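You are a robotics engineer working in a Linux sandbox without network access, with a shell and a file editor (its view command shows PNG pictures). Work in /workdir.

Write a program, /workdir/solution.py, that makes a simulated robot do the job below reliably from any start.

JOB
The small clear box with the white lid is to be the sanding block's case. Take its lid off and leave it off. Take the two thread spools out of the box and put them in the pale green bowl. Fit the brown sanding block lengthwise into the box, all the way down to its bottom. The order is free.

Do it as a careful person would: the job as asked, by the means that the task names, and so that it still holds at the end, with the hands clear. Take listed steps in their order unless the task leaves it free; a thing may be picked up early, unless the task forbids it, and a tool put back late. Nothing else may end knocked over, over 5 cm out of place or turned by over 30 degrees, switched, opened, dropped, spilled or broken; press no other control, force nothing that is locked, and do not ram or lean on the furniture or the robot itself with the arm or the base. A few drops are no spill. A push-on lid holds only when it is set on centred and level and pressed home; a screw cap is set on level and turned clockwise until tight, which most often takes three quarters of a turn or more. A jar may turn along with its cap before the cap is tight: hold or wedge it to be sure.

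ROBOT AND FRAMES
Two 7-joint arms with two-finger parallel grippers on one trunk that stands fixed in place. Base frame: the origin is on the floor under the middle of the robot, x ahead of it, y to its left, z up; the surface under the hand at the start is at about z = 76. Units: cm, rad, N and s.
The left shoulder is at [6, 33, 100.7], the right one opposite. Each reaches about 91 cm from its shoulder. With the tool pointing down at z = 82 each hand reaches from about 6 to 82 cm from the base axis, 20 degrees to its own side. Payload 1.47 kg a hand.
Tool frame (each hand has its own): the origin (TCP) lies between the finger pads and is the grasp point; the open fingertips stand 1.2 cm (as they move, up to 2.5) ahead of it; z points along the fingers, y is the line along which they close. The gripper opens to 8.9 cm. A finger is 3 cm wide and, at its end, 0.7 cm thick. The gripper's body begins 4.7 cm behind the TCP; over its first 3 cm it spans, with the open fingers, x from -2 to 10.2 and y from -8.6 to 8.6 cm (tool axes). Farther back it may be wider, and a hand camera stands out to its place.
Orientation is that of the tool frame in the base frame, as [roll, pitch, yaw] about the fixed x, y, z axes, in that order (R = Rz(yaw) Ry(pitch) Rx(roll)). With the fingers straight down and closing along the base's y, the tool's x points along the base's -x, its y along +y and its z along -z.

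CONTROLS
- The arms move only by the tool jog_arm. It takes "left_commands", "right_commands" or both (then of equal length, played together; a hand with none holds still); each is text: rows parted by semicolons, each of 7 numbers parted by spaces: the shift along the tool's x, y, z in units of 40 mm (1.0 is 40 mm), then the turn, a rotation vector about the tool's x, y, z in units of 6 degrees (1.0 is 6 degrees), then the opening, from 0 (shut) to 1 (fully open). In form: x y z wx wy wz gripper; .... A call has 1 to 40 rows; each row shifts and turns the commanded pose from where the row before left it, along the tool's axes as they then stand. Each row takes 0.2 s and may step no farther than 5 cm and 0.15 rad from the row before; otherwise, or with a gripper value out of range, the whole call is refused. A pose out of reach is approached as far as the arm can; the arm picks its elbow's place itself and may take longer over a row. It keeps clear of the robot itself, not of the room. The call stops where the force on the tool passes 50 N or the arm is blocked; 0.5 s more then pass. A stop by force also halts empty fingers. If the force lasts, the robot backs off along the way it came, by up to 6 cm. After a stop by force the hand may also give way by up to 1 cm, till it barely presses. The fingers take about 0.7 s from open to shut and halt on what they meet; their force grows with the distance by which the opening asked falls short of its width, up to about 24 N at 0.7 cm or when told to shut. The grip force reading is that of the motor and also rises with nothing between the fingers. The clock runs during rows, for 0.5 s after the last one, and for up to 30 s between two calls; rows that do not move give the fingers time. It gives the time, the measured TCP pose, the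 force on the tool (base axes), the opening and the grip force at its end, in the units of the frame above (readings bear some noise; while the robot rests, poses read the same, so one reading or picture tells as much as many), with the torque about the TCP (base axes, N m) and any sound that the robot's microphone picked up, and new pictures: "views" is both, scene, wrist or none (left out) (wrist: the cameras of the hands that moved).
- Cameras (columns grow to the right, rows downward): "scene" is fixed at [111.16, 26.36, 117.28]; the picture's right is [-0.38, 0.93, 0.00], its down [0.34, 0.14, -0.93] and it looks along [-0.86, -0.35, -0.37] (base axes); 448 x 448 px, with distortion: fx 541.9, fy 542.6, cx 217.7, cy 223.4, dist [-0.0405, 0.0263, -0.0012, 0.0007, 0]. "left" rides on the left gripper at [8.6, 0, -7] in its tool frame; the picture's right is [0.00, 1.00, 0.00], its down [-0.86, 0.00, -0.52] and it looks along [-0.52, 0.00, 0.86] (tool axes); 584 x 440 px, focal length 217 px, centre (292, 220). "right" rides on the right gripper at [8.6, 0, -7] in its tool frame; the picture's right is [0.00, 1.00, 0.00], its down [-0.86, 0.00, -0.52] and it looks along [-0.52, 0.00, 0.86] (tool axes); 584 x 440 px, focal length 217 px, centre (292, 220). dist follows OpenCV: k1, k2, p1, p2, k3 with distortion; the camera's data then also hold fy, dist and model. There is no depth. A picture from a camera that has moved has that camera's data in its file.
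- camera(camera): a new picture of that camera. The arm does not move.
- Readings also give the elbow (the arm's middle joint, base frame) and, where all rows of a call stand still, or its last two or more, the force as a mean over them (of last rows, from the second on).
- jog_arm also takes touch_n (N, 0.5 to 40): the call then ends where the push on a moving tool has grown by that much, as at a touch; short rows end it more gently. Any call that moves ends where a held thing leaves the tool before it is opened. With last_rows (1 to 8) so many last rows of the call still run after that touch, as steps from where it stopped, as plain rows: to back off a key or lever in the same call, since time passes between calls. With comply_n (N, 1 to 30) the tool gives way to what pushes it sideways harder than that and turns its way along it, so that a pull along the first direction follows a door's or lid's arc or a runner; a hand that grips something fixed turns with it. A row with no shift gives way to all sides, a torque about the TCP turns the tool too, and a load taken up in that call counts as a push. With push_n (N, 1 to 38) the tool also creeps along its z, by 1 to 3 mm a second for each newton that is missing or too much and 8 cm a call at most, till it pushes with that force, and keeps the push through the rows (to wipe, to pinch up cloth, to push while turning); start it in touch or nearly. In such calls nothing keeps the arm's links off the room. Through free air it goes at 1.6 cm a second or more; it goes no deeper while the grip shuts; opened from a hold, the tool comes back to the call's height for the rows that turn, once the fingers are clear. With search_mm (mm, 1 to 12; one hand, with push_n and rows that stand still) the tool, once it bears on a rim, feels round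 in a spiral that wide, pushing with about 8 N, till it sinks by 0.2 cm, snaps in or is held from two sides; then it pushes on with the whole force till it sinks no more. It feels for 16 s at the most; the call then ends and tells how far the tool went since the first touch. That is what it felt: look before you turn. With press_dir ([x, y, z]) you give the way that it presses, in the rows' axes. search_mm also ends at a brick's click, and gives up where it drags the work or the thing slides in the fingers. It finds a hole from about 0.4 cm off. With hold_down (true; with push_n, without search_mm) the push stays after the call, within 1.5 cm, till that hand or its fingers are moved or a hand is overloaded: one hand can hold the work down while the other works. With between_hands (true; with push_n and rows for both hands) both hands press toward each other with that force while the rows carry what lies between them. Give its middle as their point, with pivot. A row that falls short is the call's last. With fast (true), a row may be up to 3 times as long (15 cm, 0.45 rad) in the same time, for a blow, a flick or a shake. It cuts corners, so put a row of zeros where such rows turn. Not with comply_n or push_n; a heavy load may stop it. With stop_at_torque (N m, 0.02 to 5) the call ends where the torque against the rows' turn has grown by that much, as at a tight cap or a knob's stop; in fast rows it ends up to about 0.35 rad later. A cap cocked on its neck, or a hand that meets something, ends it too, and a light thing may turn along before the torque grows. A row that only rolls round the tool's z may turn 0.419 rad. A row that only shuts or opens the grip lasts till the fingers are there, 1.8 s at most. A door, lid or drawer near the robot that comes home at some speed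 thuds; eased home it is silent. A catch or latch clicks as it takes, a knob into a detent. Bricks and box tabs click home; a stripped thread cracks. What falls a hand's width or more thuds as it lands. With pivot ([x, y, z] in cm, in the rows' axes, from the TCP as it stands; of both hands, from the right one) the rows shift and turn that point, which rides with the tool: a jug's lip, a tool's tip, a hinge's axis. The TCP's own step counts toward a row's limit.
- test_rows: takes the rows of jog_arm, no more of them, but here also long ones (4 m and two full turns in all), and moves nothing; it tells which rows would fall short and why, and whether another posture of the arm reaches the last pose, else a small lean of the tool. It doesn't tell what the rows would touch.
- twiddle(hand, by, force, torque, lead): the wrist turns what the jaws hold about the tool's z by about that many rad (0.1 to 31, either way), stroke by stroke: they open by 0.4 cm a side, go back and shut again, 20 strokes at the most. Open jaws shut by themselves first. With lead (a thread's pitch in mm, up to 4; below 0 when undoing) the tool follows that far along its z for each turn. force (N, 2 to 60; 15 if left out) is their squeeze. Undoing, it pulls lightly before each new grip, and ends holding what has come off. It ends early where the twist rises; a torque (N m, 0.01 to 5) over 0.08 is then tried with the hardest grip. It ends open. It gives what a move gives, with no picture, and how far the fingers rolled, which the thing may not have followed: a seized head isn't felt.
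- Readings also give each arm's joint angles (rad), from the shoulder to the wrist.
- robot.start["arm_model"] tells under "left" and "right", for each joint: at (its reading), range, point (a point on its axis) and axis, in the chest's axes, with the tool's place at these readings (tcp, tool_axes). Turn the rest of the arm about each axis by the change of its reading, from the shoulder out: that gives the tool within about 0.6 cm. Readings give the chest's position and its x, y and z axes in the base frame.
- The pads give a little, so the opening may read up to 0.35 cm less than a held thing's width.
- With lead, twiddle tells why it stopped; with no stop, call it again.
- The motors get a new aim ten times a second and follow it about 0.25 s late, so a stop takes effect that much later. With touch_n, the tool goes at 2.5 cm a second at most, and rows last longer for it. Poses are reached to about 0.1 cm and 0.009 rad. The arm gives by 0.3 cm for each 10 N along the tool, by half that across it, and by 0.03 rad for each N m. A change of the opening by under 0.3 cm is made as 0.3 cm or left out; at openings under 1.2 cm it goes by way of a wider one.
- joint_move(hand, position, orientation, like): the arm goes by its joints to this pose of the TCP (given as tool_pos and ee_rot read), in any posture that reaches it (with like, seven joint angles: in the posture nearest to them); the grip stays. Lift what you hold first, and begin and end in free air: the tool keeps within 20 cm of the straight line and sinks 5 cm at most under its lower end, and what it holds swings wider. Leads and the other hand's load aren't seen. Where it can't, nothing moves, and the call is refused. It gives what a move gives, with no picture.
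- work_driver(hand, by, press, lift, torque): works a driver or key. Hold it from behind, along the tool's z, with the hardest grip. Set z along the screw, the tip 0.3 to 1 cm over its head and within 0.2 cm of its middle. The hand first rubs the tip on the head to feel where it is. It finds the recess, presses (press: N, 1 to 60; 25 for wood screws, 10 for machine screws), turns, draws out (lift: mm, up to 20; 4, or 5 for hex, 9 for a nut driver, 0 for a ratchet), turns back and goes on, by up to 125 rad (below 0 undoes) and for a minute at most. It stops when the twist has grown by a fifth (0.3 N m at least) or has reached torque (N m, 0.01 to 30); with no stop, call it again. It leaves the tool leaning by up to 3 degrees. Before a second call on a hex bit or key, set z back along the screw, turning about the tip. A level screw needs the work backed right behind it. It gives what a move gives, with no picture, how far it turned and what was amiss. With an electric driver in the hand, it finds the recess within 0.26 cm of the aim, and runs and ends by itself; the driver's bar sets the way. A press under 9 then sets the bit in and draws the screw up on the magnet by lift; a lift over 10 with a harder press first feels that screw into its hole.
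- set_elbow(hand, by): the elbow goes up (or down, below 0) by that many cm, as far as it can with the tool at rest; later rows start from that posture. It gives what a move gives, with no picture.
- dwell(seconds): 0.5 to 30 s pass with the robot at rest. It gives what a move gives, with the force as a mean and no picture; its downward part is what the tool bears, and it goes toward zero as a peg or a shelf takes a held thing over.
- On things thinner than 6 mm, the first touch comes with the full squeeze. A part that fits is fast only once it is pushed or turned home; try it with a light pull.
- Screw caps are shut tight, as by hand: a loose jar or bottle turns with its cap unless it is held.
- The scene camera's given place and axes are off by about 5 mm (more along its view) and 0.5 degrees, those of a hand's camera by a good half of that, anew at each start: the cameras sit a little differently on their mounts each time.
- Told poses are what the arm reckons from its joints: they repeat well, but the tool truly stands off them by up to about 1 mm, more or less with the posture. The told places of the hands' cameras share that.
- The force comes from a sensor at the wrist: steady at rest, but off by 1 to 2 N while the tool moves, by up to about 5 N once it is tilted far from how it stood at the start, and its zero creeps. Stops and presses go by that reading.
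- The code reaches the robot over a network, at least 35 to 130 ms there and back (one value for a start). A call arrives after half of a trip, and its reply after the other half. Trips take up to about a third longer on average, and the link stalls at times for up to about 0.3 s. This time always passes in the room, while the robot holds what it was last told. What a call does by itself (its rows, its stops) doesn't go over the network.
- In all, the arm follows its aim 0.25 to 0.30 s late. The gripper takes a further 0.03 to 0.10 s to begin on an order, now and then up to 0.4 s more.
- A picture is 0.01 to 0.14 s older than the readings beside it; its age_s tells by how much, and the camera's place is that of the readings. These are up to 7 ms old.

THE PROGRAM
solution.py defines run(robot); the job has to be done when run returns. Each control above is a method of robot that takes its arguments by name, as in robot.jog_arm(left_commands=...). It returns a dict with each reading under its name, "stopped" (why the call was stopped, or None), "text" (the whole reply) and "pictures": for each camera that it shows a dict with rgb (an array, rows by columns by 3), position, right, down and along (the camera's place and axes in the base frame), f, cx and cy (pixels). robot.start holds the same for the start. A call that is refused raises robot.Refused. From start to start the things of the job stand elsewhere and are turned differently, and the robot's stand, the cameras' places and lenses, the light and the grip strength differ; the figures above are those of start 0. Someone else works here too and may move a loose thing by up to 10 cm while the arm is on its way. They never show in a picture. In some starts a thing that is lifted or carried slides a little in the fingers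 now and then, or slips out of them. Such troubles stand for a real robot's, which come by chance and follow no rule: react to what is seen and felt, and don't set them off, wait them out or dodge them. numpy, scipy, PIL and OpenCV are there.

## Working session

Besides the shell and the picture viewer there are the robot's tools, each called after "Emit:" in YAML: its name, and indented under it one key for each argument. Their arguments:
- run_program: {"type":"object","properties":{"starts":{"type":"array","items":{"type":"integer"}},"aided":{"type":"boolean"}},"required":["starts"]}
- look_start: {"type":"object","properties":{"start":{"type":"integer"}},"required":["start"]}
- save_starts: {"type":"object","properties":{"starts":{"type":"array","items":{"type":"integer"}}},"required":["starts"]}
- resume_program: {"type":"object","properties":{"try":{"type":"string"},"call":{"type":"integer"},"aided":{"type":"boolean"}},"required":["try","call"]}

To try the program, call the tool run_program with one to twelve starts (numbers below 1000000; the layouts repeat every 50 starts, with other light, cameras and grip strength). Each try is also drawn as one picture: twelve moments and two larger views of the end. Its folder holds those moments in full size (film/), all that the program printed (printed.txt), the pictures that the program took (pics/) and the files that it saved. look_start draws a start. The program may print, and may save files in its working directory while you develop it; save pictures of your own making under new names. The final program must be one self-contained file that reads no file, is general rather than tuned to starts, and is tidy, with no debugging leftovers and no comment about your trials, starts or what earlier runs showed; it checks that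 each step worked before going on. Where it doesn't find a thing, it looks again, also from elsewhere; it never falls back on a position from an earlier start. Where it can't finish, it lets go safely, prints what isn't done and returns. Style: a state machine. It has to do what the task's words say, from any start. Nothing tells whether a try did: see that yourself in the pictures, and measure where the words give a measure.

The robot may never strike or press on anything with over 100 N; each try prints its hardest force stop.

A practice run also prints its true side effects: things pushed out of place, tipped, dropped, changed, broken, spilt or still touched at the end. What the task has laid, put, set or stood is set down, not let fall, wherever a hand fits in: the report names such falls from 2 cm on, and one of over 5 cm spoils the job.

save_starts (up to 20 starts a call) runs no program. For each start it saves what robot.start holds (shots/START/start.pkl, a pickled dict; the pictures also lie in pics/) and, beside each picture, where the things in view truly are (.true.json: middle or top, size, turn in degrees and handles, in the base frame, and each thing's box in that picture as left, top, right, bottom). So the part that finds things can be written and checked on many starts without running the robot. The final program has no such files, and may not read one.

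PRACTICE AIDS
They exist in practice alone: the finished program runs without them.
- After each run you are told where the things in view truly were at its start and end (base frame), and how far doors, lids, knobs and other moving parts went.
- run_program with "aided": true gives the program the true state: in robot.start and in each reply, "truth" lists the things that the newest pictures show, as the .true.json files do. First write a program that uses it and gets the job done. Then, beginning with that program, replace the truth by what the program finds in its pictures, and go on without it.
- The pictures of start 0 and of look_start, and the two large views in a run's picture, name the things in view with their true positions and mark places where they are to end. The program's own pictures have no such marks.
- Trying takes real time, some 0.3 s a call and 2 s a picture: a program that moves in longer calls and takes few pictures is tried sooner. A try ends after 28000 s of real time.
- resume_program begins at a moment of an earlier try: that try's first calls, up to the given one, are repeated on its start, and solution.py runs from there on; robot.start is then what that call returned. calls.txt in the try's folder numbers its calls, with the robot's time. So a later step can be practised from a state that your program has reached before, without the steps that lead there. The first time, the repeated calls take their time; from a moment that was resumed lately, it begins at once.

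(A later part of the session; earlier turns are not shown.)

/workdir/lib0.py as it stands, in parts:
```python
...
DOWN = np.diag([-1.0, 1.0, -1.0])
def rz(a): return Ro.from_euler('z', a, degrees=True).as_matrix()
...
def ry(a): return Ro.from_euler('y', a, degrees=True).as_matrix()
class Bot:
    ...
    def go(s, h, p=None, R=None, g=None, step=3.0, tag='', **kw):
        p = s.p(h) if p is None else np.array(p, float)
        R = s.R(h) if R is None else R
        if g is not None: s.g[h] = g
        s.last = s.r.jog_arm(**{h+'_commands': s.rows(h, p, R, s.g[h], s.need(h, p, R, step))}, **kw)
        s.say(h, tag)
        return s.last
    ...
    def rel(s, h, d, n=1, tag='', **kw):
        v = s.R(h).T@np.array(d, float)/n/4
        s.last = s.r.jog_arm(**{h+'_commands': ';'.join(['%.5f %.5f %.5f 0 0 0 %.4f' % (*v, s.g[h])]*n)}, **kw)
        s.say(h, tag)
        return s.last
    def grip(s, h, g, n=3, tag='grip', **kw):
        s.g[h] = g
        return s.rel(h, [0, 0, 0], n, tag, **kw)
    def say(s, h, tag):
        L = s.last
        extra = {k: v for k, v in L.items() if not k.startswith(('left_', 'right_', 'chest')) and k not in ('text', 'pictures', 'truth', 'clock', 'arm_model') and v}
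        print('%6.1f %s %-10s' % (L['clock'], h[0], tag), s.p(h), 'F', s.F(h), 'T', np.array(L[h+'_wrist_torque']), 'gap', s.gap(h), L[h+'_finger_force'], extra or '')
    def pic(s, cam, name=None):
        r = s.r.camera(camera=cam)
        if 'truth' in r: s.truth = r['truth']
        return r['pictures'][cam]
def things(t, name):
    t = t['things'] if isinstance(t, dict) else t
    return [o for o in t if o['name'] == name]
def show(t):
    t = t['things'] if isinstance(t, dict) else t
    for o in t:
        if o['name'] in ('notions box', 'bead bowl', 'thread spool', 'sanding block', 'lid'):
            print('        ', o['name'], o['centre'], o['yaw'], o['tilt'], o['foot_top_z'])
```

View /workdir/v/a.png

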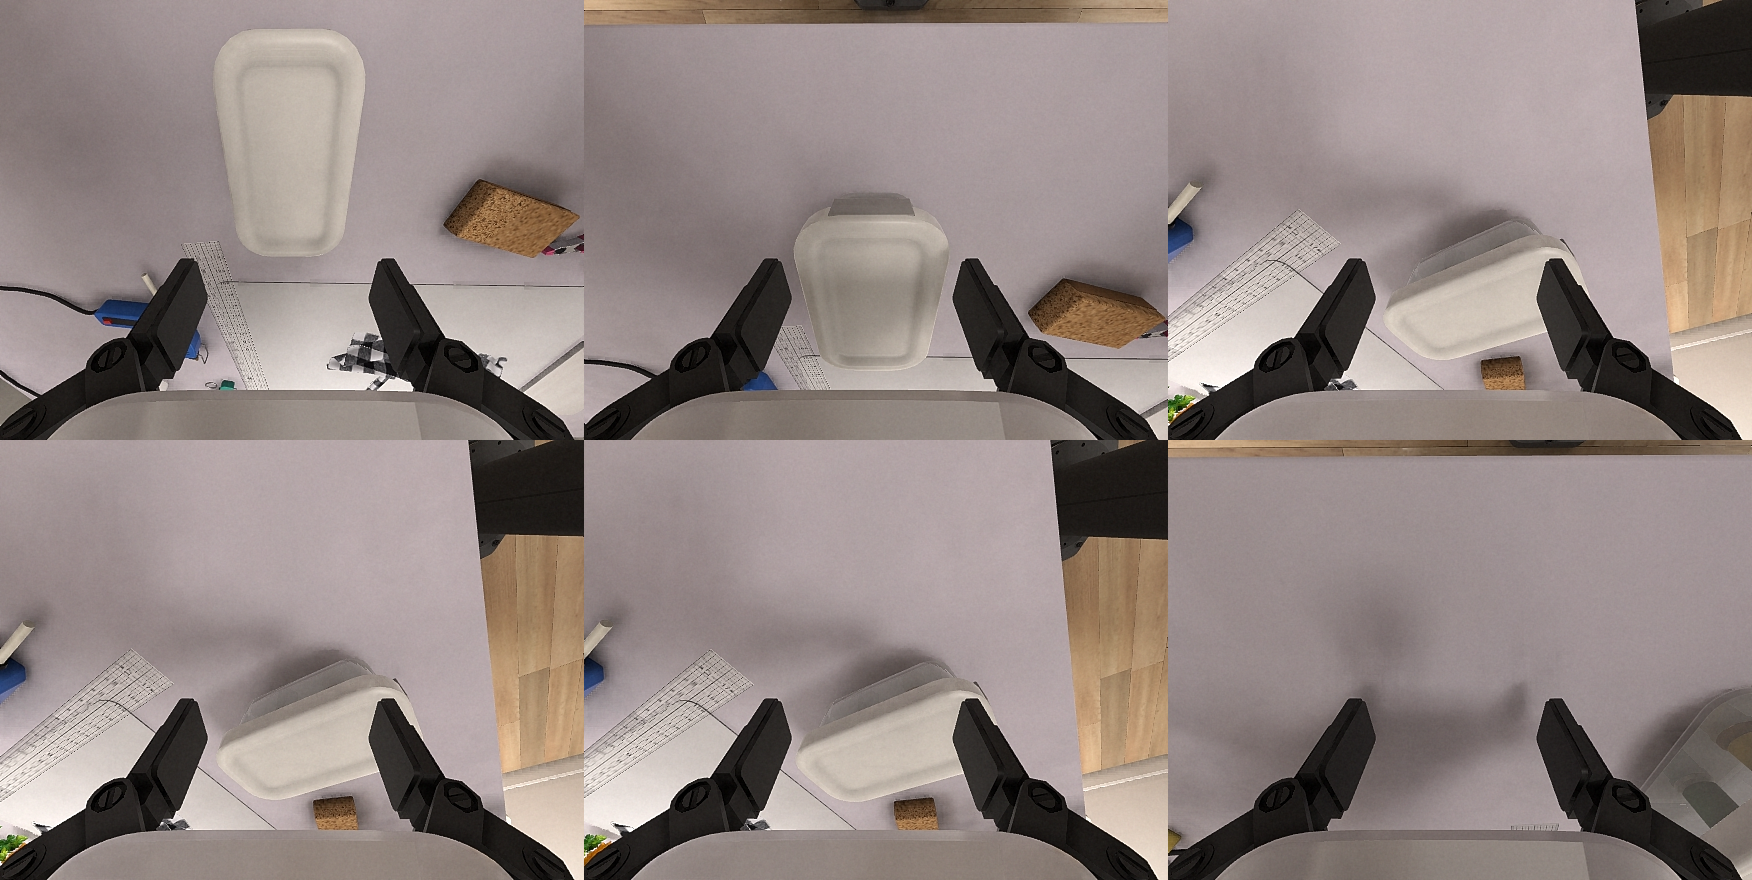

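```bash
cd /workdir; sed -n 2,8p runs/003_start17/printed.txt | cut -c1-700; sed -i "s/if not k.startswith(('left_', 'right_', 'chest'))/if not k.startswith(('left_', 'right_', 'chest', 'left joints', 'right joints', 'stopped in'))/; s/extra = {k: v for/extra = {k: str(v)[:90] for/" lib0.py
cat > e2.py <<'E'
def run(robot):
    b = Bot(robot); h = 'right'
    c = np.array(things(robot.start['truth'], 'lid')[0]['centre'])
    x, y = c[:2]
    b.go(h, [x, y-4.2, 92], DOWN, 0.33)
    b.go(h, [x, y-4.2, 86], DOWN)
    b.go(h, [x, y-4.2, 84], DOWN, step=0.1, touch_n=3, tag='lid')
    b.pic(h)
    b.grip(h, 0.2); b.grip(h, 0)
    b.pic(h); show(b.truth)
    for i in range(4):
        b.rel(h, [0, 0, 0.5], 3, 'lift'); b.pic('scene'); show(b.truth)
    b.rel(h, [0, 0, 4], 6, 'lift'); b.pic('scene'); b.pic(h); show(b.truth)
E
cat lib0.py e2.py > solution.py
```

```text
   2.4 r            [61.06 -5.01 91.92] F [0.1 0.2 0.1] T [-0.05  0.    0.  ] gap 8.88 0.1 {"right joints allow a turn about the tool's z of": [6.283, -0.175]}
   3.9 r            [51.93 -4.98 86.04] F [-0.3  0.  -0.2] T [ 0.01 -0.06  0.  ] gap 8.88 0.0 {"right joints allow a turn about the tool's z of": [6.283, -0.175]}
   7.3 r            [ 56.07 -13.06  87.31] F [-0.2  0.2  0.1] T [-0.04 -0.04  0.01] gap 8.88 0.1 {'right hand out of reach, approached as far as the arm can': 'row 10 (row 10: joint 7 at its end (1 is at the shoulder); short by 1.0 cm and 0.122 rad)', "right joints allow a turn about the tool's z of": [6.109, 0.0]}
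   9.0 r            [ 56.12 -13.09  87.32] F [ 0.   0.2 -0.1] T [-0.02  0.    0.  ] gap 8.88 0.0 {'right hand out of reach, approached as far as the arm can': 'row 1 (row 1: joint 7 at its end (1 is at the shoulder); short by 2.1 cm and 0.122 rad)', "right joints allow a turn about the tool's z of": [6.109, 0.0]}
   9.8 r            [ 55.81 -13.03  87.14] F [ 0.1  0.  -0.2] T [0.   0.01 0.01] gap 8.88 0.1 {'right hand out of reach, approached as far as the arm can': 'row 1 (row 1: joint 7 at its end (1 is at the shoulder); short by 2.1 cm and 0.122 rad)', "right joints allow a turn about the tool's z of": [6.109, 0.0]}
  12.5 r            [ 50.97 -25.06  79.97] F [-0.1  0.2  0.1] T [-0.03 -0.02  0.01] gap 8.88 0.0 {"right joints allow a turn about the tool's z of": [5.061, -0.873]}
  13.7 r grip       [ 50.99 -25.06  79.98] F [0.  0.1 0.1] T [-0.02  0.    0.  ] gap 8.88 0.0 {"right joints allow a turn about the tool's z of": [5.061, -0.873]}
```

Emit:
run_program:
  starts: [17]
  aided: true

```text
start 17: the program ran to its end; ended at 17 s after 18 calls; force stops 0; side effects: scrap tub was pushed out of place; scrap tub/cap is still touched; picture: runs/004_start17/film.png
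truly, at the start (base frame, cm): notions box middle [58.0, -5.0, 79.0], turned 0.0 degrees; thread spool middle [55.0, -5.0, 78.5], turned -90.0 degrees; bead bowl middle [46.8, 32.1, 78.6], turned -104.0 degrees; thread spool middle [61.0, -5.0, 78.5], turned -90.0 degrees; sanding block middle [65.5, 19.8, 77.5], turned -107.0 degrees; lid middle [58.0, -5.0, 81.9], turned 0.0 degrees; spring clamp middle [69.3, 30.5, 76.5], turned -75.0 degrees; fifth clamp jaw middle [70.5, 31.1, 76.5], turned to -0.0 degrees (shut 0.0, open 34.0); spring clamp middle [71.3, 37.0, 76.5], turned -24.0 degrees; fourth clamp jaw middle [71.5, 38.3, 76.5], turned to -0.0 degrees (shut 0.0, open 34.0); spring clamp middle [70.6, 42.3, 76.5], turned 22.0 degrees; third clamp jaw middle [69.8, 43.4, 76.5], turned to -0.0 degrees (shut 0.0, open 34.0); spring clamp middle [71.2, 47.9, 76.5], turned -12.0 degrees; second clamp jaw middle [71.2, 49.3, 76.5], turned to -0.0 degrees (shut 0.0, open 34.0); glue stick middle [77.3, -24.9, 77.4], slid to 0.0 (shut 0.0, open 6.0); spring clamp middle [71.0, 52.8, 76.5], turned 10.0 degrees
truly, at the end (base frame, cm): notions box middle [57.9, -4.9, 85.0], turned 0.0 degrees; thread spool middle [54.9, -4.9, 84.6], turned -90.0 degrees; bead bowl middle [46.8, 32.1, 78.6], turned -104.0 degrees; thread spool middle [60.9, -4.9, 84.6], turned -90.0 degrees; sanding block middle [65.5, 19.8, 77.5], turned -107.0 degrees; lid middle [57.9, -4.9, 87.9], turned 0.0 degrees; glue stick middle [77.3, -24.9, 77.4], slid to 0.0 (shut 0.0, open 6.0); spring clamp middle [69.3, 30.5, 76.5], turned -75.0 degrees; glue gun middle [88.6, -28.2, 77.4], turned 6.0 degrees; fifth clamp jaw middle [70.5, 31.1, 76.5], turned to -0.0 degrees (shut 0.0, open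 34.0); glue gun switch middle [82.4, -32.7, 78.9], slid to -0.0 (shut 0.0, open 0.6); glue gun trigger middle [86.6, -27.7, 77.4], turned to -0.0 degrees (shut 0.0, open 17.0); spring clamp middle [71.3, 37.0, 76.5], turned -24.0 degrees; clear ruler middle [92.3, -14.7, 76.3], turned -85.0 degrees; fourth clamp jaw middle [71.5, 38.3, 76.5], turned to -0.0 degrees (shut 0.0, open 34.0); spring clamp middle [70.6, 42.3, 76.5], turned 22.0 degrees
truly, parts that move: fifth clamp jaw turns from 0 (shut) to 34 (open) degrees: -0 at the start, -0 to -0 on the way, -0 at the end; fourth clamp jaw turns from 0 (shut) to 34 (open) degrees: -0 at the start, -0 to -0 on the way, -0 at the end; third clamp jaw turns from 0 (shut) to 34 (open) degrees: -0 at the start, -0 to -0 on the way, -0 at the end; second clamp jaw turns from 0 (shut) to 34 (open) degrees: -0 at the start, -0 to -0 on the way, -0 at the end; glue stick slides from 0 (shut) to 60 (open) mm: 0 at the start, 0 to 0 on the way, 0 at the end; glue gun switch slides from 0 (shut) to 6 (open) mm: -0 at the start, -0 to -0 on the way, -0 at the end; glue gun trigger turns from 0 (shut) to 17 (open) degrees: -0 at the start, -0 to -0 on the way, -0 at the end
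  bead bowl [46.8, 32.1, 78.6] -104.0 0 [76.0, 81.1]
         thread spool [61.0, -4.9, 78.6] -90.0 0 [76.4, 80.7]
         sanding block [65.5, 19.8, 77.5] -107.0 0 [76.0, 79.0]
         lid [58.0, -4.9, 81.9] 0.0 0 [81.1, 82.8]
  10.8 r lift       [57.94 -9.18 85.3 ] F [ 0.  -0.2 -1.6] T [-0.03 -0.01  0.  ] gap 1.19 23.1 
         notions box [57.9, -4.9, 79.4] 0.0 0 [76.4, 82.4]
         thread spool [54.9, -4.9, 78.9] -90.0 0 [76.8, 81.1]
         bead bowl [46.8, 32.1, 78.6] -104.0 0 [76.0, 81.1]
         thread spool [60.9, -4.9, 78.9] -90.0 0 [76.8, 81.1]
         sanding block [65.5, 19.8, 77.5] -107.0 0 [76.0, 79.0]
         lid [57.9, -4.9, 82.3] 0.0 0 [81.5, 83.2]
  12.1 r lift       [57.93 -9.2  85.87] F [ 0.  -0.1 -1.9] T [-0.06  0.   -0.01] gap 1.19 22.8 
         notions box [57.9, -4.9, 80.0] 0.0 0 [76.9, 83.0]
         thread spool [54.9, -4.9, 79.5] -90.0 0 [77.3, 81.6]
         bead bowl [46.8, 32.1, 78.6] -104.0 0 [76.0, 81.1]
         thread spool [60.9, -4.9, 79.5] -90.0 0 [77.3, 81.6]
         sanding block [65.5, 19.8, 77.5] -107.0 0 [76.0, 79.0]
         lid [57.9, -4.9, 82.9] 0.0 0 [82.0, 83.7]
  13.4 r lift       [57.97 -9.19 86.41] F [-0.1  0.1 -1.3] T [-0.08 -0.02  0.  ] gap 1.19 22.5 
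         notions box [58.0, -4.9, 80.5] 0.0 0 [77.5, 83.5]
         thread spool [55.0, -4.9, 80.0] -90.0 0 [77.9, 82.2]
         bead bowl [46.8, 32.1, 78.6] -104.0 0 [76.0, 81.1]
         thread spool [61.0, -4.9, 80.0] -90.0 0 [77.9, 82.2]
         sanding block [65.5, 19.8, 77.5] -107.0 0 [76.0, 79.0]
         lid [58.0, -4.9, 83.4] 0.0 0 [82.6, 84.2]
  14.6 r lift       [57.97 -9.15 86.95] F [-0.4  0.3 -1.4] T [-0.09 -0.08 -0.01] gap 1.19 22.7 
         notions box [57.9, -4.9, 81.0] 0.0 0 [78.0, 84.0]
         thread spool [55.0, -4.9, 80.5] -90.0 0 [78.4, 82.7]
         bead bowl [46.8, 32.1, 78.6] -104.0 0 [76.0, 81.1]
         thread spool [60.9, -4.9, 80.5] -90.0 0 [78.4, 82.7]
         sanding block [65.5, 19.8, 77.5] -107.0 0 [76.0, 79.0]
         lid [57.9, -4.9, 83.9] 0.0 0 [83.1, 84.8]
  16.5 r lift       [57.99 -9.22 90.94] F [-0.2  0.  -1.7] T [-0.07 -0.04 -0.01] gap 1.19 23.5 
         notions box [57.9, -4.9, 85.0] 0.0 0 [82.0, 88.1]
         thread spool [55.0, -4.9, 84.6] -90.0 0 [82.4, 86.7]
         bead bowl [46.8, 32.1, 78.6] -104.0 0 [76.0, 81.1]
         thread spool [61.0, -4.9, 84.6] -90.0 0 [82.4, 86.7]
         sanding block [65.5, 19.8, 77.5] -107.0 0 [76.0, 79.0]
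         lid [57.9, -4.9, 87.9] 0.0 0 [87.1, 88.8]
```

```bash
cd /workdir; cat >> lib0.py <<'E'
def turn(b, dl, dr):
    n = int(np.ceil(max(abs(dl), abs(dr))/23))
    f = lambda d, h: ';'.join(['0 0 0 0 0 %.5f %.3f' % (-d/n/6, b.g[h])]*n)
    b.last = b.r.jog_arm(left_commands=f(dl, 'left'), right_commands=f(dr, 'right'))
    b.say('left', 'turn'); b.say('right', 'turn')
def brief(b, cam='scene'):
    b.pic(cam)
    print('         ', [(o['name'][:4], o['centre'], o['yaw'], o['tilt']) for o in b.truth if o['name'] in ('notions box', 'lid')])
E
cat > e3.py <<'E'
def run(robot):
    b = Bot(robot); h = 'right'; l = 'left'
    c = np.array(things(robot.start['truth'], 'lid')[0]['centre'])
    x, y = c[:2]
    turn(b, -180, -180)
    FL = rz(180)@DOWN
    b.go(h, [x, y-25, 100], FL, 0.33)
    H = ry(-68)@FL
    b.go(l, [x-15, y, 88], H, 1)
    print(b.last['left_joint angles'], b.last['left_elbow'])
    b.go(l, [x-13, y, 78.6], H, 1, step=1.5); b.pic(l); brief(b)
    b.go(l, [x-5.9, y, 78.6], H, 1, step=0.5, touch_n=4); b.pic(l); brief(b)
    b.grip(l, 0); b.pic(l); brief(b)
    b.go(h, [x-2.5, y-4.2, 92], FL, 0.33)
    b.go(h, [x-2.5, y-4.2, 86], FL)
    b.go(h, [x-2.5, y-4.2, 84], FL, step=0.1, touch_n=3, tag='lid')
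    b.pic(h)
    b.grip(h, 0)
    b.pic(h); brief(b)
    for i in range(10):
        b.rel(h, [0, 0, 0.2], 2, 'lift'); b.say(l, 'holder'); brief(b)
    b.rel(h, [0, 0, 4], 6, 'lift', touch_n=10); b.pic(h); brief(b); show(b.truth)
E
cat lib0.py e3.py > solution.py
```

```text
(no output)
```

Emit:
run_program:
  starts: [17]
  aided: true

```text
start 17: the program ran to its end; ended at 32 s after 42 calls; force stops 0; side effects: scrap tub was pushed out of place; scrap tub/cap is still touched; picture: runs/005_start17/film.png
truly, at the start (base frame, cm): notions box middle [58.0, -5.0, 79.0], turned 0.0 degrees; thread spool middle [55.0, -5.0, 78.5], turned -90.0 degrees; bead bowl middle [46.8, 32.1, 78.6], turned -104.0 degrees; thread spool middle [61.0, -5.0, 78.5], turned -90.0 degrees; sanding block middle [65.5, 19.8, 77.5], turned -107.0 degrees; lid middle [58.0, -5.0, 81.9], turned 0.0 degrees; spring clamp middle [69.3, 30.5, 76.5], turned -75.0 degrees; fifth clamp jaw middle [70.5, 31.1, 76.5], turned to -0.0 degrees (shut 0.0, open 34.0); spring clamp middle [71.3, 37.0, 76.5], turned -24.0 degrees; fourth clamp jaw middle [71.5, 38.3, 76.5], turned to -0.0 degrees (shut 0.0, open 34.0); spring clamp middle [70.6, 42.3, 76.5], turned 22.0 degrees; third clamp jaw middle [69.8, 43.4, 76.5], turned to -0.0 degrees (shut 0.0, open 34.0); spring clamp middle [71.2, 47.9, 76.5], turned -12.0 degrees; second clamp jaw middle [71.2, 49.3, 76.5], turned to -0.0 degrees (shut 0.0, open 34.0); glue stick middle [77.3, -24.9, 77.4], slid to 0.0 (shut 0.0, open 6.0); spring clamp middle [71.0, 52.8, 76.5], turned 10.0 degrees
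truly, at the end (base frame, cm): notions box middle [58.0, -5.0, 85.0], turned 0.0 degrees; thread spool middle [54.9, -5.0, 84.5], turned -90.0 degrees; bead bowl middle [46.8, 32.1, 78.6], turned -104.0 degrees; thread spool middle [61.0, -5.0, 84.6], turned -90.0 degrees; sanding block middle [65.5, 19.8, 77.5], turned -107.0 degrees; lid middle [58.0, -5.0, 87.9], turned 0.0 degrees; spring clamp middle [69.3, 30.5, 76.5], turned -75.0 degrees; fifth clamp jaw middle [70.5, 31.1, 76.5], turned to -0.0 degrees (shut 0.0, open 34.0); glue gun middle [88.6, -28.2, 77.4], turned 6.0 degrees; spring clamp middle [71.3, 37.0, 76.5], turned -24.0 degrees; fourth clamp jaw middle [71.5, 38.3, 76.5], turned to -0.0 degrees (shut 0.0, open 34.0); spring clamp middle [70.6, 42.3, 76.5], turned 22.0 degrees; third clamp jaw middle [69.8, 43.4, 76.5], turned to -0.0 degrees (shut 0.0, open 34.0); clear ruler middle [92.3, -14.7, 76.3], turned -85.0 degrees; spring clamp middle [71.2, 47.9, 76.5], turned -12.0 degrees
truly, parts that move: fifth clamp jaw turns from 0 (shut) to 34 (open) degrees: -0 at the start, -0 to -0 on the way, -0 at the end; fourth clamp jaw turns from 0 (shut) to 34 (open) degrees: -0 at the start, -0 to -0 on the way, -0 at the end; third clamp jaw turns from 0 (shut) to 34 (open) degrees: -0 at the start, -0 to -0 on the way, -0 at the end; second clamp jaw turns from 0 (shut) to 34 (open) degrees: -0 at the start, -0 to -0 on the way, -0 at the end; glue stick slides from 0 (shut) to 60 (open) mm: 0 at the start, 0 to 0 on the way, 0 at the end
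  22.8 r lift       [55.5  -9.27 85.63] F [ 0.1  0.1 -1.4] T [-0.07  0.03 -0.01] gap 1.19 23.2 
  22.8 l holder     [ 44.81  25.73 100.52] F [-0.5  0.1  0. ] T [-0.02 -0.07 -0.01] gap 0.0 18.8 
          [('noti', [58.0, -5.0, 79.7], 0.0, 0), ('lid', [58.0, -5.0, 82.6], 0.0, 0)]
  23.9 r lift       [55.5  -9.27 85.84] F [ 0.   0.1 -1.7] T [-0.08  0.03  0.  ] gap 1.19 23.2 
  23.9 l holder     [ 44.81  25.73 100.52] F [-0.5  0.3 -0.1] T [-0.04 -0.06 -0.01] gap 0.0 18.3 
          [('noti', [58.0, -5.0, 79.9], 0.0, 0), ('lid', [58.0, -5.0, 82.8], 0.0, 0)]
  25.0 r lift       [55.51 -9.33 86.06] F [-0.1  0.  -1.5] T [-0.07  0.02 -0.01] gap 1.19 22.4 
  25.0 l holder     [ 44.8   25.72 100.52] F [-0.7  0.2 -0.2] T [-0.04 -0.09  0.  ] gap 0.0 18.8 
          [('noti', [58.0, -5.0, 80.2], 0.0, 0), ('lid', [57.9, -5.0, 83.1], 0.0, 0)]
  26.1 r lift       [55.52 -9.29 86.27] F [ 0.  -0.2 -1.8] T [-0.05  0.03  0.  ] gap 1.19 23.2 
  26.1 l holder     [ 44.81  25.73 100.52] F [-0.2  0.2 -0.1] T [-0.04 -0.03  0.  ] gap 0.0 19.3 
          [('noti', [58.0, -5.0, 80.4], 0.0, 0), ('lid', [58.0, -5.0, 83.3], 0.0, 0)]
  27.1 r lift       [55.49 -9.32 86.47] F [-0.1  0.  -1.5] T [-0.07  0.01  0.  ] gap 1.19 22.7 
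  27.1 l holder     [ 44.81  25.73 100.52] F [-0.5  0.2  0. ] T [-0.03 -0.07  0.  ] gap 0.0 18.8 
          [('noti', [58.0, -5.0, 80.6], 0.0, 0), ('lid', [58.0, -5.0, 83.5], 0.0, 0)]
  28.2 r lift       [55.5  -9.21 86.7 ] F [ 0.   0.  -1.4] T [-0.06  0.02  0.  ] gap 1.19 22.6 
  28.2 l holder     [ 44.81  25.73 100.52] F [-0.4  0.2  0. ] T [-0.03 -0.05  0.  ] gap 0.0 18.5 
          [('noti', [58.0, -4.9, 80.8], 0.0, 0), ('lid', [58.0, -4.9, 83.7], 0.0, 0)]
  29.3 r lift       [55.53 -9.23 86.89] F [-0.1 -0.1 -1.5] T [-0.05  0.02  0.  ] gap 1.19 22.7 
  29.3 l holder     [ 44.81  25.73 100.52] F [-0.2  0.2  0. ] T [-0.02 -0.03  0.  ] gap 0.0 18.7 
          [('noti', [58.0, -4.9, 81.0], 0.0, 0), ('lid', [58.0, -4.9, 83.9], 0.0, 0)]
  31.6 r lift       [55.51 -9.27 90.89] F [-0.2 -0.1 -1.5] T [-0.04  0.01  0.  ] gap 1.19 22.5 
          [('noti', [58.0, -5.0, 85.0], 0.0, 0), ('lid', [58.0, -5.0, 87.9], 0.0, 0)]
         notions box [58.0, -5.0, 85.0] 0.0 0 [81.9, 88.1]
         thread spool [54.9, -5.0, 84.5] -90.0 0 [82.4, 86.7]
         bead bowl [46.8, 32.1, 78.6] -104.0 0 [76.0, 81.1]
         thread spool [61.0, -5.0, 84.6] -90.0 0 [82.4, 86.7]
         sanding block [65.5, 19.8, 77.5] -107.0 0 [76.0, 79.0]
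         lid [58.0, -5.0, 87.9] 0.0 0 [87.0, 88.8]
```

```bash
cd /workdir; head -20 runs/005_start17/printed.txt | cut -c1-400; head runs/005_start17/calls.txt | cut -c1-300
```

```text
   2.1 l turn       [ 44.79  25.74 100.46] F [-0.2 -0.1 -0.2] T [ 0.01 -0.02 -0.01] gap 8.88 0.0 {'left hand out of reach, approached as far as the arm can': 'row 4 (row 4: joint 7 at its end (1 is at the shoulder); short by 0.0 cm and 0.314 rad)'}
   2.1 r turn       [ 42.81 -17.6  102.64] F [-0.2 -0.1  0.1] T [ 0.03 -0.04  0.  ] gap 8.88 0.0 {'left hand out of reach, approached as far as the arm can': 'row 4 (row 4: joint 7 at its end (1 is at the shoulder); short by 0.0 cm and 0.314 rad)'}
   5.3 r            [ 58.02 -29.95 100.03] F [ 0.3  0.  -0.4] T [0.   0.05 0.01] gap 2.97 0.1 
   6.2 l            [ 44.81  25.73 100.52] F [-0.5  0.2 -0.4] T [-0.03 -0.07  0.  ] gap 8.88 0.0 {'left hand out of reach, approached as far as the arm can': 'row 1 (row 1: joint 7 at its end (1 is at the shoulder); short by 2.0 cm and 0.122 rad)'}
[2.634, -1.958, -0.475, 2.037, -1.491, 2.705, -3.06] [32.4, 44.91, 93.9]
   7.0 l            [ 44.81  25.73 100.52] F [-0.3  0.2 -0.2] T [-0.04 -0.04  0.  ] gap 8.88 0.1 {'left hand out of reach, approached as far as the arm can': 'row 1 (row 1: joint 7 at its end (1 is at the shoulder); short by 1.5 cm and 0.087 rad)'}
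          [('noti', [58.0, -5.0, 79.0], 0.0, 0), ('lid', [58.0, -5.0, 81.9], 0.0, 0)]
   7.9 l            [ 44.81  25.73 100.52] F [-0.4  0.3 -0.1] T [-0.04 -0.06  0.  ] gap 8.88 0.1 {'left hand out of reach, approached as far as the arm can': 'row 1 (row 1: joint 7 at its end (1 is at the shoulder); short by 1.0 cm and 0.052 rad)'}
          [('noti', [58.0, -5.0, 79.0], 0.0, 0), ('lid', [58.0, -5.0, 81.9], 0.0, 0)]
   9.8 l grip       [ 44.81  25.73 100.52] F [-0.5  0.2 -0.3] T [-0.04 -0.07  0.  ] gap 0.0 19.0 
          [('noti', [58.0, -5.0, 79.0], 0.0, 0), ('lid', [58.0, -5.0, 81.9], 0.0, 0)]
  12.3 r            [55.52 -9.15 92.03] F [-0.1  0.2 -0.3] T [-0.03 -0.02  0.01] gap 2.97 0.0 
  13.5 r            [55.59 -9.3  86.04] F [0.2 0.4 0.4] T [-0.05  0.02  0.  ] gap 2.97 0.0 
  17.0 r lid        [55.56 -9.26 84.91] F [-0.3 -0.1  0.7] T [ 0.01 -0.04  0.  ] gap 2.97 0.1 {'stopped': 'stopped in row 15 (right hand): the force on the tool changed by as much as was asked; the'}
  18.4 r grip       [55.56 -9.23 84.96] F [-0.4  0.8  1.5] T [ 0.02 -0.07  0.01] gap 1.19 23.4 
          [('noti', [58.0, -5.0, 79.0], 0.0, 0), ('lid', [58.0, -5.0, 81.9], 0.0, 0)]
  19.6 r lift       [55.51 -9.25 85.  ] F [-0.4  0.  -1.2] T [-0.05 -0.02  0.  ] gap 1.19 22.7 
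  19.6 l holder     [ 44.81  25.73 100.52] F [-0.6  0.3  0. ] T [-0.04 -0.08  0.  ] gap 0.0 19.1 
          [('noti', [58.0, -5.0, 79.0], 0.0, 0), ('lid', [58.0, -5.0, 82.0], 0.0, 0)]
  20.6 r lift       [55.5  -9.28 85.17] F [-0.3  0.2 -1.6] T [-0.1   0.   -0.01] gap 1.19 22.9 
1 2.1 s jog_arm
2 5.3 s jog_arm
3 6.2 s jog_arm
4 7.0 s jog_arm
5 7.0 s camera
6 7.1 s camera
7 7.9 s jog_arm
8 7.9 s camera
9 8.0 s camera
10 9.8 s jog_arm
```

```bash
cd /workdir; sed -i 's/turn(b, -180, -180)/print(robot.test_rows(left_commands="0 0 0 0 0 30 1")); print(robot.test_rows(left_commands="0 0 0 0 0 -30 1; 10 0 4 0 0 0 1")); print(robot.test_rows(left_commands="0 0 0 0 0 -30 1; 1 0 4 0 0 0 1")); print(robot.test_rows(left_commands="0 -10 0 0 0 0 1")); turn(b, 180, -180)/' e3.py; cat lib0.py e3.py > solution.py
```

```text
(no output)
```

Emit:
run_program:
  starts: [17]
  aided: true

```text
start 17: the program ran to its end; ended at 36 s after 46 calls; force stops 0; side effects: scrap tub is still touched; scrap tub/cap is still touched; picture: runs/006_start17/film.png
truly, at the start (base frame, cm): notions box middle [58.0, -5.0, 79.0], turned 0.0 degrees; thread spool middle [55.0, -5.0, 78.5], turned -90.0 degrees; bead bowl middle [46.8, 32.1, 78.6], turned -104.0 degrees; thread spool middle [61.0, -5.0, 78.5], turned -90.0 degrees; sanding block middle [65.5, 19.8, 77.5], turned -107.0 degrees; lid middle [58.0, -5.0, 81.9], turned 0.0 degrees; spring clamp middle [69.3, 30.5, 76.5], turned -75.0 degrees; fifth clamp jaw middle [70.5, 31.1, 76.5], turned to -0.0 degrees (shut 0.0, open 34.0); spring clamp middle [71.3, 37.0, 76.5], turned -24.0 degrees; fourth clamp jaw middle [71.5, 38.3, 76.5], turned to -0.0 degrees (shut 0.0, open 34.0); spring clamp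 middle [70.6, 42.3, 76.5], turned 22.0 degrees; third clamp jaw middle [69.8, 43.4, 76.5], turned to -0.0 degrees (shut 0.0, open 34.0); spring clamp middle [71.2, 47.9, 76.5], turned -12.0 degrees; second clamp jaw middle [71.2, 49.3, 76.5], turned to -0.0 degrees (shut 0.0, open 34.0); glue stick middle [77.3, -24.9, 77.4], slid to 0.0 (shut 0.0, open 6.0); spring clamp middle [71.0, 52.8, 76.5], turned 10.0 degrees
truly, at the end (base frame, cm): notions box middle [58.1, -5.0, 79.0], turned 0.0 degrees; thread spool middle [55.0, -5.0, 78.5], turned -90.0 degrees; bead bowl middle [46.8, 32.1, 78.6], turned -104.0 degrees; thread spool middle [61.0, -5.0, 78.5], turned -90.0 degrees; sanding block middle [65.5, 19.8, 77.5], turned -107.0 degrees; lid middle [58.1, -4.9, 87.9], turned 0.0 degrees; glue stick middle [77.3, -24.9, 77.4], slid to 0.0 (shut 0.0, open 6.0); glue gun middle [88.6, -28.2, 77.4], turned 6.0 degrees; glue gun switch middle [82.4, -32.7, 78.9], slid to -0.0 (shut 0.0, open 0.6); clear ruler middle [92.3, -14.7, 76.3], turned -85.0 degrees
truly, parts that move: fifth clamp jaw turns from 0 (shut) to 34 (open) degrees: -0 at the start, -0 to -0 on the way, -0 at the end; fourth clamp jaw turns from 0 (shut) to 34 (open) degrees: -0 at the start, -0 to -0 on the way, -0 at the end; third clamp jaw turns from 0 (shut) to 34 (open) degrees: -0 at the start, -0 to -0 on the way, -0 at the end; second clamp jaw turns from 0 (shut) to 34 (open) degrees: -0 at the start, -0 to -0 on the way, -0 at the end; glue stick slides from 0 (shut) to 60 (open) mm: 0 at the start, 0 to 0 on the way, 0 at the end; glue gun switch slides from 0 (shut) to 6 (open) mm: -0 at the start, -0 to -0 on the way, -0 at the end
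.1, -4.9, 82.5], 0.0, 0)]
  27.2 r lift       [55.48 -9.2  85.72] F [-0.7 -0.4 -0.3] T [-0.01 -0.01  0.01] gap 1.19 22.7 
  27.2 l holder     [52.03 -4.99 78.51] F [0.9 0.4 0. ] T [0.   0.08 0.01] gap 7.85 22.4 
          [('noti', [58.0, -5.0, 79.0], 0.0, 0), ('lid', [58.1, -4.9, 82.7], 0.0, 0)]
  28.3 r lift       [55.48 -9.19 85.91] F [ 0.1 -0.1 -0.2] T [0.   0.02 0.  ] gap 1.19 22.5 
  28.3 l holder     [52.04 -4.99 78.51] F [ 1.   0.5 -0.2] T [-0.03  0.07 -0.05] gap 7.85 22.9 
          [('noti', [58.1, -5.0, 79.0], 0.0, 0), ('lid', [58.1, -4.9, 82.9], 0.0, 0)]
  29.4 r lift       [55.49 -9.2  86.11] F [ 0.2  0.  -0.3] T [-0.02  0.03 -0.01] gap 1.19 22.8 
  29.4 l holder     [52.04 -4.99 78.51] F [ 0.9  0.3 -0.2] T [-0.02  0.08 -0.03] gap 7.85 22.7 
          [('noti', [58.1, -5.0, 79.0], 0.0, 0), ('lid', [58.1, -4.9, 83.1], 0.0, 0)]
  30.5 r lift       [55.46 -9.22 86.3 ] F [ 0.2 -0.1 -0.4] T [0.01 0.03 0.  ] gap 1.19 23.1 
  30.5 l holder     [52.04 -4.98 78.51] F [ 0.8  0.1 -0.2] T [-0.01  0.07 -0.01] gap 7.85 22.6 
          [('noti', [58.1, -5.0, 79.0], 0.0, 0), ('lid', [58.0, -4.9, 83.3], 0.0, 0)]
  31.5 r lift       [55.47 -9.21 86.52] F [-0.1 -0.1 -0.5] T [ 0.   -0.01  0.  ] gap 1.19 23.1 
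  31.5 l holder     [52.04 -4.98 78.51] F [ 0.9  0.2 -0.3] T [-0.01  0.05 -0.01] gap 7.85 23.1 
          [('noti', [58.1, -5.0, 79.0], 0.0, 0), ('lid', [58.0, -4.9, 83.5], 0.0, 0)]
  32.6 r lift       [55.45 -9.21 86.7 ] F [-0.1  0.1 -0.5] T [-0.03 -0.01  0.  ] gap 1.19 22.5 
  32.6 l holder     [52.04 -4.98 78.51] F [ 0.8  0.2 -0.2] T [-0.02  0.07 -0.03] gap 7.85 22.8 
          [('noti', [58.1, -5.0, 79.0], 0.0, 0), ('lid', [58.0, -4.9, 83.7], 0.0, 0)]
  33.6 r lift       [55.44 -9.09 86.89] F [-0.3 -0.1 -0.5] T [ 0.   -0.04  0.  ] gap 1.19 22.8 
  33.6 l holder     [52.04 -4.98 78.51] F [ 0.9  0.3 -0.1] T [-0.02  0.06 -0.03] gap 7.85 22.8 
          [('noti', [58.1, -5.0, 79.0], 0.0, 0), ('lid', [58.0, -4.8, 83.9], 0.0, 0)]
  35.9 r lift       [55.48 -9.21 90.93] F [ 0.   0.  -0.6] T [-0.01  0.   -0.01] gap 1.19 22.8 
          [('noti', [58.1, -5.0, 79.0], 0.0, 0), ('lid', [58.1, -4.9, 87.9], 0.0, 0)]
         notions box [58.1, -5.0, 79.0] 0.0 0 [76.0, 82.1]
         thread spool [55.0, -5.0, 78.5] -90.0 0 [76.4, 80.7]
         bead bowl [46.8, 32.1, 78.6] -104.0 0 [76.0, 81.1]
         thread spool [61.0, -5.0, 78.5] -90.0 0 [76.4, 80.7]
         sanding block [65.5, 19.8, 77.5] -107.0 0 [76.0, 79.0]
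         lid [58.1, -4.9, 87.9] 0.0 0 [87.1, 88.8]
```

```bash
cd /workdir; head -36 runs/006_start17/printed.txt | cut -c1-800
```

```text
{'stopped': None, 'text': 'left hand would fall short: row 1 (row 1: joint 7 at its end (1 is at the shoulder); short by 0.0 cm and 1.885 rad; another posture of the arm reaches the last pose)', 'left hand would fall short': 'row 1 (row 1: joint 7 at its end (1 is at the shoulder); short by 0.0 cm and 1.885 rad; another posture of the arm reaches the last pose)', 'truth': [{'name': 'notions box', 'centre': [58.0, -5.0, 79.0], 'size': [16.2, 9.0, 6.1], 'yaw': 0.0, 'tilt': 0, 'foot_top_z': [76.0, 82.1]}, {'name': 'thread spool', 'centre': [55.0, -5.0, 78.5], 'size': [2.8, 2.8, 4.3], 'yaw': -90.0, 'tilt': 0, 'foot_top_z': [76.4, 80.7]}, {'name': 'bead bowl', 'centre': [46.8, 32.1, 78.6], 'size': [12.0, 11.7, 5.1], 'yaw': -104.0, 'tilt': 0, 'foot_top_z': [76.0, 81.1]}, {'name': 'thread spool',
{'stopped': None, 'text': 'left hand would fall short: row 2 (row 2: the arm is stretched; short by 8.3 cm and 0.0 rad; no clear posture reaches the last pose from here; it does with the tool turned by [0.0, -0.524, 0.0] rad about the base axes)', 'left hand would fall short': 'row 2 (row 2: the arm is stretched; short by 8.3 cm and 0.0 rad; no clear posture reaches the last pose from here; it does with the tool turned by [0.0, -0.524, 0.0] rad about the base axes)', 'truth': [{'name': 'notions box', 'centre': [58.0, -5.0, 79.0], 'size': [16.2, 9.0, 6.1], 'yaw': 0.0, 'tilt': 0, 'foot_top_z': [76.0, 82.1]}, {'name': 'thread spool', 'centre': [55.0, -5.0, 78.5], 'size': [2.8, 2.8, 4.3], 'yaw': -90.0, 'tilt': 0, 'foot_top_z': [76.4, 80.7]}, {'name': 'bead bowl', 'centre': [46.8, 32.1, 78.6], 
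{'stopped': None, 'text': 'every row is in reach', 'every row is in reach': '', 'truth': [{'name': 'notions box', 'centre': [58.0, -5.0, 79.0], 'size': [16.2, 9.0, 6.1], 'yaw': 0.0, 'tilt': 0, 'foot_top_z': [76.0, 82.1]}, {'name': 'thread spool', 'centre': [55.0, -5.0, 78.5], 'size': [2.8, 2.8, 4.3], 'yaw': -90.0, 'tilt': 0, 'foot_top_z': [76.4, 80.7]}, {'name': 'bead bowl', 'centre': [46.8, 32.1, 78.6], 'size': [12.0, 11.7, 5.1], 'yaw': -104.0, 'tilt': 0, 'foot_top_z': [76.0, 81.1]}, {'name': 'thread spool', 'centre': [61.0, -5.0, 78.5], 'size': [2.8, 2.8, 4.3], 'yaw': -90.0, 'tilt': 0, 'foot_top_z': [76.4, 80.7]}, {'name': 'sanding block', 'centre': [65.5, 19.8, 77.5], 'size': [11.0, 6.2, 3.0], 'yaw': -107.0, 'tilt': 0, 'foot_top_z': [76.0, 79.0]}, {'name': 'lid', 'centre': [58.0, -5.0, 
{'stopped': None, 'text': 'left hand would fall short: row 1 (row 1: the arm would meet the other arm; short by 4.4 cm and 0.0 rad; no clear posture reaches the last pose from here; it does with the tool turned by [-0.262, 0.0, 0.0] rad about the base axes)', 'left hand would fall short': 'row 1 (row 1: the arm would meet the other arm; short by 4.4 cm and 0.0 rad; no clear posture reaches the last pose from here; it does with the tool turned by [-0.262, 0.0, 0.0] rad about the base axes)', 'truth': [{'name': 'notions box', 'centre': [58.0, -5.0, 79.0], 'size': [16.2, 9.0, 6.1], 'yaw': 0.0, 'tilt': 0, 'foot_top_z': [76.0, 82.1]}, {'name': 'thread spool', 'centre': [55.0, -5.0, 78.5], 'size': [2.8, 2.8, 4.3], 'yaw': -90.0, 'tilt': 0, 'foot_top_z': [76.4, 80.7]}, {'name': 'bead bowl', 'centr
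   2.4 l turn       [ 44.83  25.76 100.52] F [ 0.2  0.  -0.1] T [0.   0.03 0.  ] gap 8.88 0.0 
   2.4 r turn       [ 42.84 -17.59 102.69] F [ 0.   0.4 -0.2] T [-0.05 -0.01  0.  ] gap 8.88 0.0 
   4.4 r            [ 58.11 -29.93 100.03] F [ 0.1 -0.3  0. ] T [ 0.04 -0.02 -0.01] gap 2.97 0.0 
   7.4 l            [42.94 -5.08 88.08] F [0.7 0.6 0.3] T [-0.04  0.09 -0.07] gap 8.88 0.0 
[0.695, 0.274, 0.442, 2.325, -1.791, 1.098, 2.515] [14.19, 23.3, 127.6]
   9.4 l            [45.1  -4.88 78.59] F [ 0.5  0.2 -0.1] T [-0.02  0.03 -0.02] gap 8.88 0.0 
          [('noti', [58.0, -5.0, 79.0], 0.0, 0), ('lid', [58.0, -5.0, 81.9], 0.0, 0)]
  13.1 l            [52.06 -4.98 78.53] F [ 0.9 -0.2 -0.3] T [0.   0.02 0.04] gap 8.88 0.2 
          [('noti', [58.0, -5.0, 79.0], 0.0, 0), ('lid', [58.0, -5.0, 81.9], 0.0, 0)]
  14.7 l grip       [52.03 -5.   78.53] F [ 0.6  0.1 -0.3] T [-0.01  0.    0.  ] gap 7.85 22.5 
          [('noti', [58.1, -5.0, 79.0], 0.0, 0), ('lid', [58.1, -5.0, 81.9], 0.0, 0)]
  17.0 r            [55.58 -9.19 92.02] F [ 0.  -0.3  0. ] T [ 0.05 -0.01 -0.01] gap 2.97 0.1 
  18.2 r            [55.52 -9.27 86.  ] F [ 0.  -0.1 -0.1] T [0.01 0.   0.  ] gap 2.97 0.1 
  21.4 r lid        [55.49 -9.21 84.9 ] F [ 0.1 -0.1  0.5] T [ 0.02 -0.02 -0.01] gap 2.97 0.2 {'stopped': 'stopped in row 14 (right hand): the force on the tool changed by as much as was asked; the'}
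  22.9 r grip       [55.49 -9.24 84.93] F [ 0.2 -1.   0.8] T [-0.02  0.    0.  ] gap 1.19 23.1 
          [('noti', [58.1, -4.9, 79.0], 0.0, 0), ('lid', [58.1, -4.9, 81.9], 0.0, 0)]
  24.0 r lift       [55.46 -9.26 84.95] F [ 0.3 -0.8 -1.4] T [-0.04  0.   -0.02] gap 1.19 22.8 
  24.0 l holder     [52.01 -5.01 78.54] F [0.3 0.8 0.2] T [-0.06  0.01  0.01] gap 7.85 23.1 
          [('noti', [58.0, -5.0, 79.0], 0.0, 0), ('lid', [58.0, -5.0, 81.9], 0.0, 0)]
  25.1 r lift       [55.48 -9.22 85.12] F [ 1.1 -1.4 -5. ] T [-0.11 -0.11 -0.01] gap 1.19 23.2 
  25.1 l holder     [52.05 -5.03 78.67] F [-0.6  1.6  3.5] T [-0.17 -0.02 -0.05] gap 7.85 22.7 
          [('noti', [58.1, -5.0, 79.2], 0.0, 0), ('lid', [58.1, -5.0, 82.1], 0.0, 0)]
  26.2 r lift       [55.53 -9.16 85.53] F [-0.8 -0.3 -0.3] T [-0.04  0.    0.01] gap 1.19 23.1 {'heard': 'pop'}
  26.2 l holder     [52.07 -4.96 78.51] F [1.4 1.3 0.2] T [-0.02  0.06 -0.02] gap 7.85 23.0 {'heard': 'pop'}
          [('noti', [58.1, -4.9, 79.0], 0.0, 0), ('lid', [58.1, -4.9, 82.5], 0.0, 0)]
  27.2 r lift       [55.48 -9.2  85.72] F [-0.7 -0.4 -0.3] T [-0.01 -0.01  0.01] gap 1.19 22.7 
  27.2 l holder     [52.03 -4.99 78.51] F [0.9 0.4 0. ] T [0.   0.08 0.01] gap 7.85 22.4 
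          [('noti', [58.0, -5.0, 79.0], 0.0, 0), ('lid', [58.1, -4.9, 82.7], 0.0, 0)]
  28.3 r lift       [55.48 -9.19 85.91] F [ 0.1 -0.1 -0.2] T [0.   0.02 0.  ] gap 1.19 22.5 
  28.3 l holder     [52.04 -4.99 78.51] F [ 1.   0.5 -0.2] T [-0.03  0.07 -0.05] gap 7.85 22.9 
          [('noti', [58.1, -5.0, 79.0], 0.0, 0), ('lid', [58.1, -4.9, 82.9], 0.0, 0)]
  29.4 r lift       [55.49 -9.2  86.11] F [ 0.2  0.  -0.3] T [-0.02  0.03 -0.01] gap 1.19 22.8 
```

```bash
cd /workdir; cat > e4.py <<'E'
def run(robot):
    b = Bot(robot); h = 'right'; l = 'left'
    b.g = {h: 0, l: 0}
    x, y = 58.05, -5.0
    FL = rz(180)@DOWN
    b.pic(l)
    b.go(h, [x-2.5, y-24, 90], FL, step=2)
    b.go(h, [x-2.5, y-24, 81.5], FL, step=2)
    b.go(h, [x-2.5, y-24, 79], FL, step=.15, touch_n=3, tag='down')
    b.grip(h, 0.33); brief(b)
    b.go(h, [x-2.5, y-24, 92], FL, step=2)
    b.go(h, [x-3, y, 92], FL, 1); b.pic(h); b.pic(l)
    b.go(h, [x-3, y, 86], FL, 1); b.pic(h)
    b.go(h, [x+3, y, 88], FL, 1); b.pic(h)
    b.go(h, [x, y, 88], FL, 0)
    for z in (84, 82.5, 81, 79.3):
        b.go(h, [x, y, 88], FL, 0)
        b.go(h, [x, y+2, 88], FL, 0)
        b.go(h, [x, y+2, z], FL, 0, step=1)
        b.go(h, [x, y+5, z], FL, 0, step=.1, touch_n=2, tag='wall+')
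        b.go(h, [x, y+2, z], FL, 0)
        b.go(h, [x, y+2, 88], FL, 0)
        b.go(h, [x, y-2, 88], FL, 0)
        b.go(h, [x, y-2, z], FL, 0, step=1)
        b.go(h, [x, y-5, z], FL, 0, step=.1, touch_n=2, tag='wall-')
        b.go(h, [x, y-2, z], FL, 0)
        b.go(h, [x, y-2, 88], FL, 0)
    b.pic(h); show(b.truth)
E
cat lib0.py e4.py > solution.py
```

```text
(no output)
```

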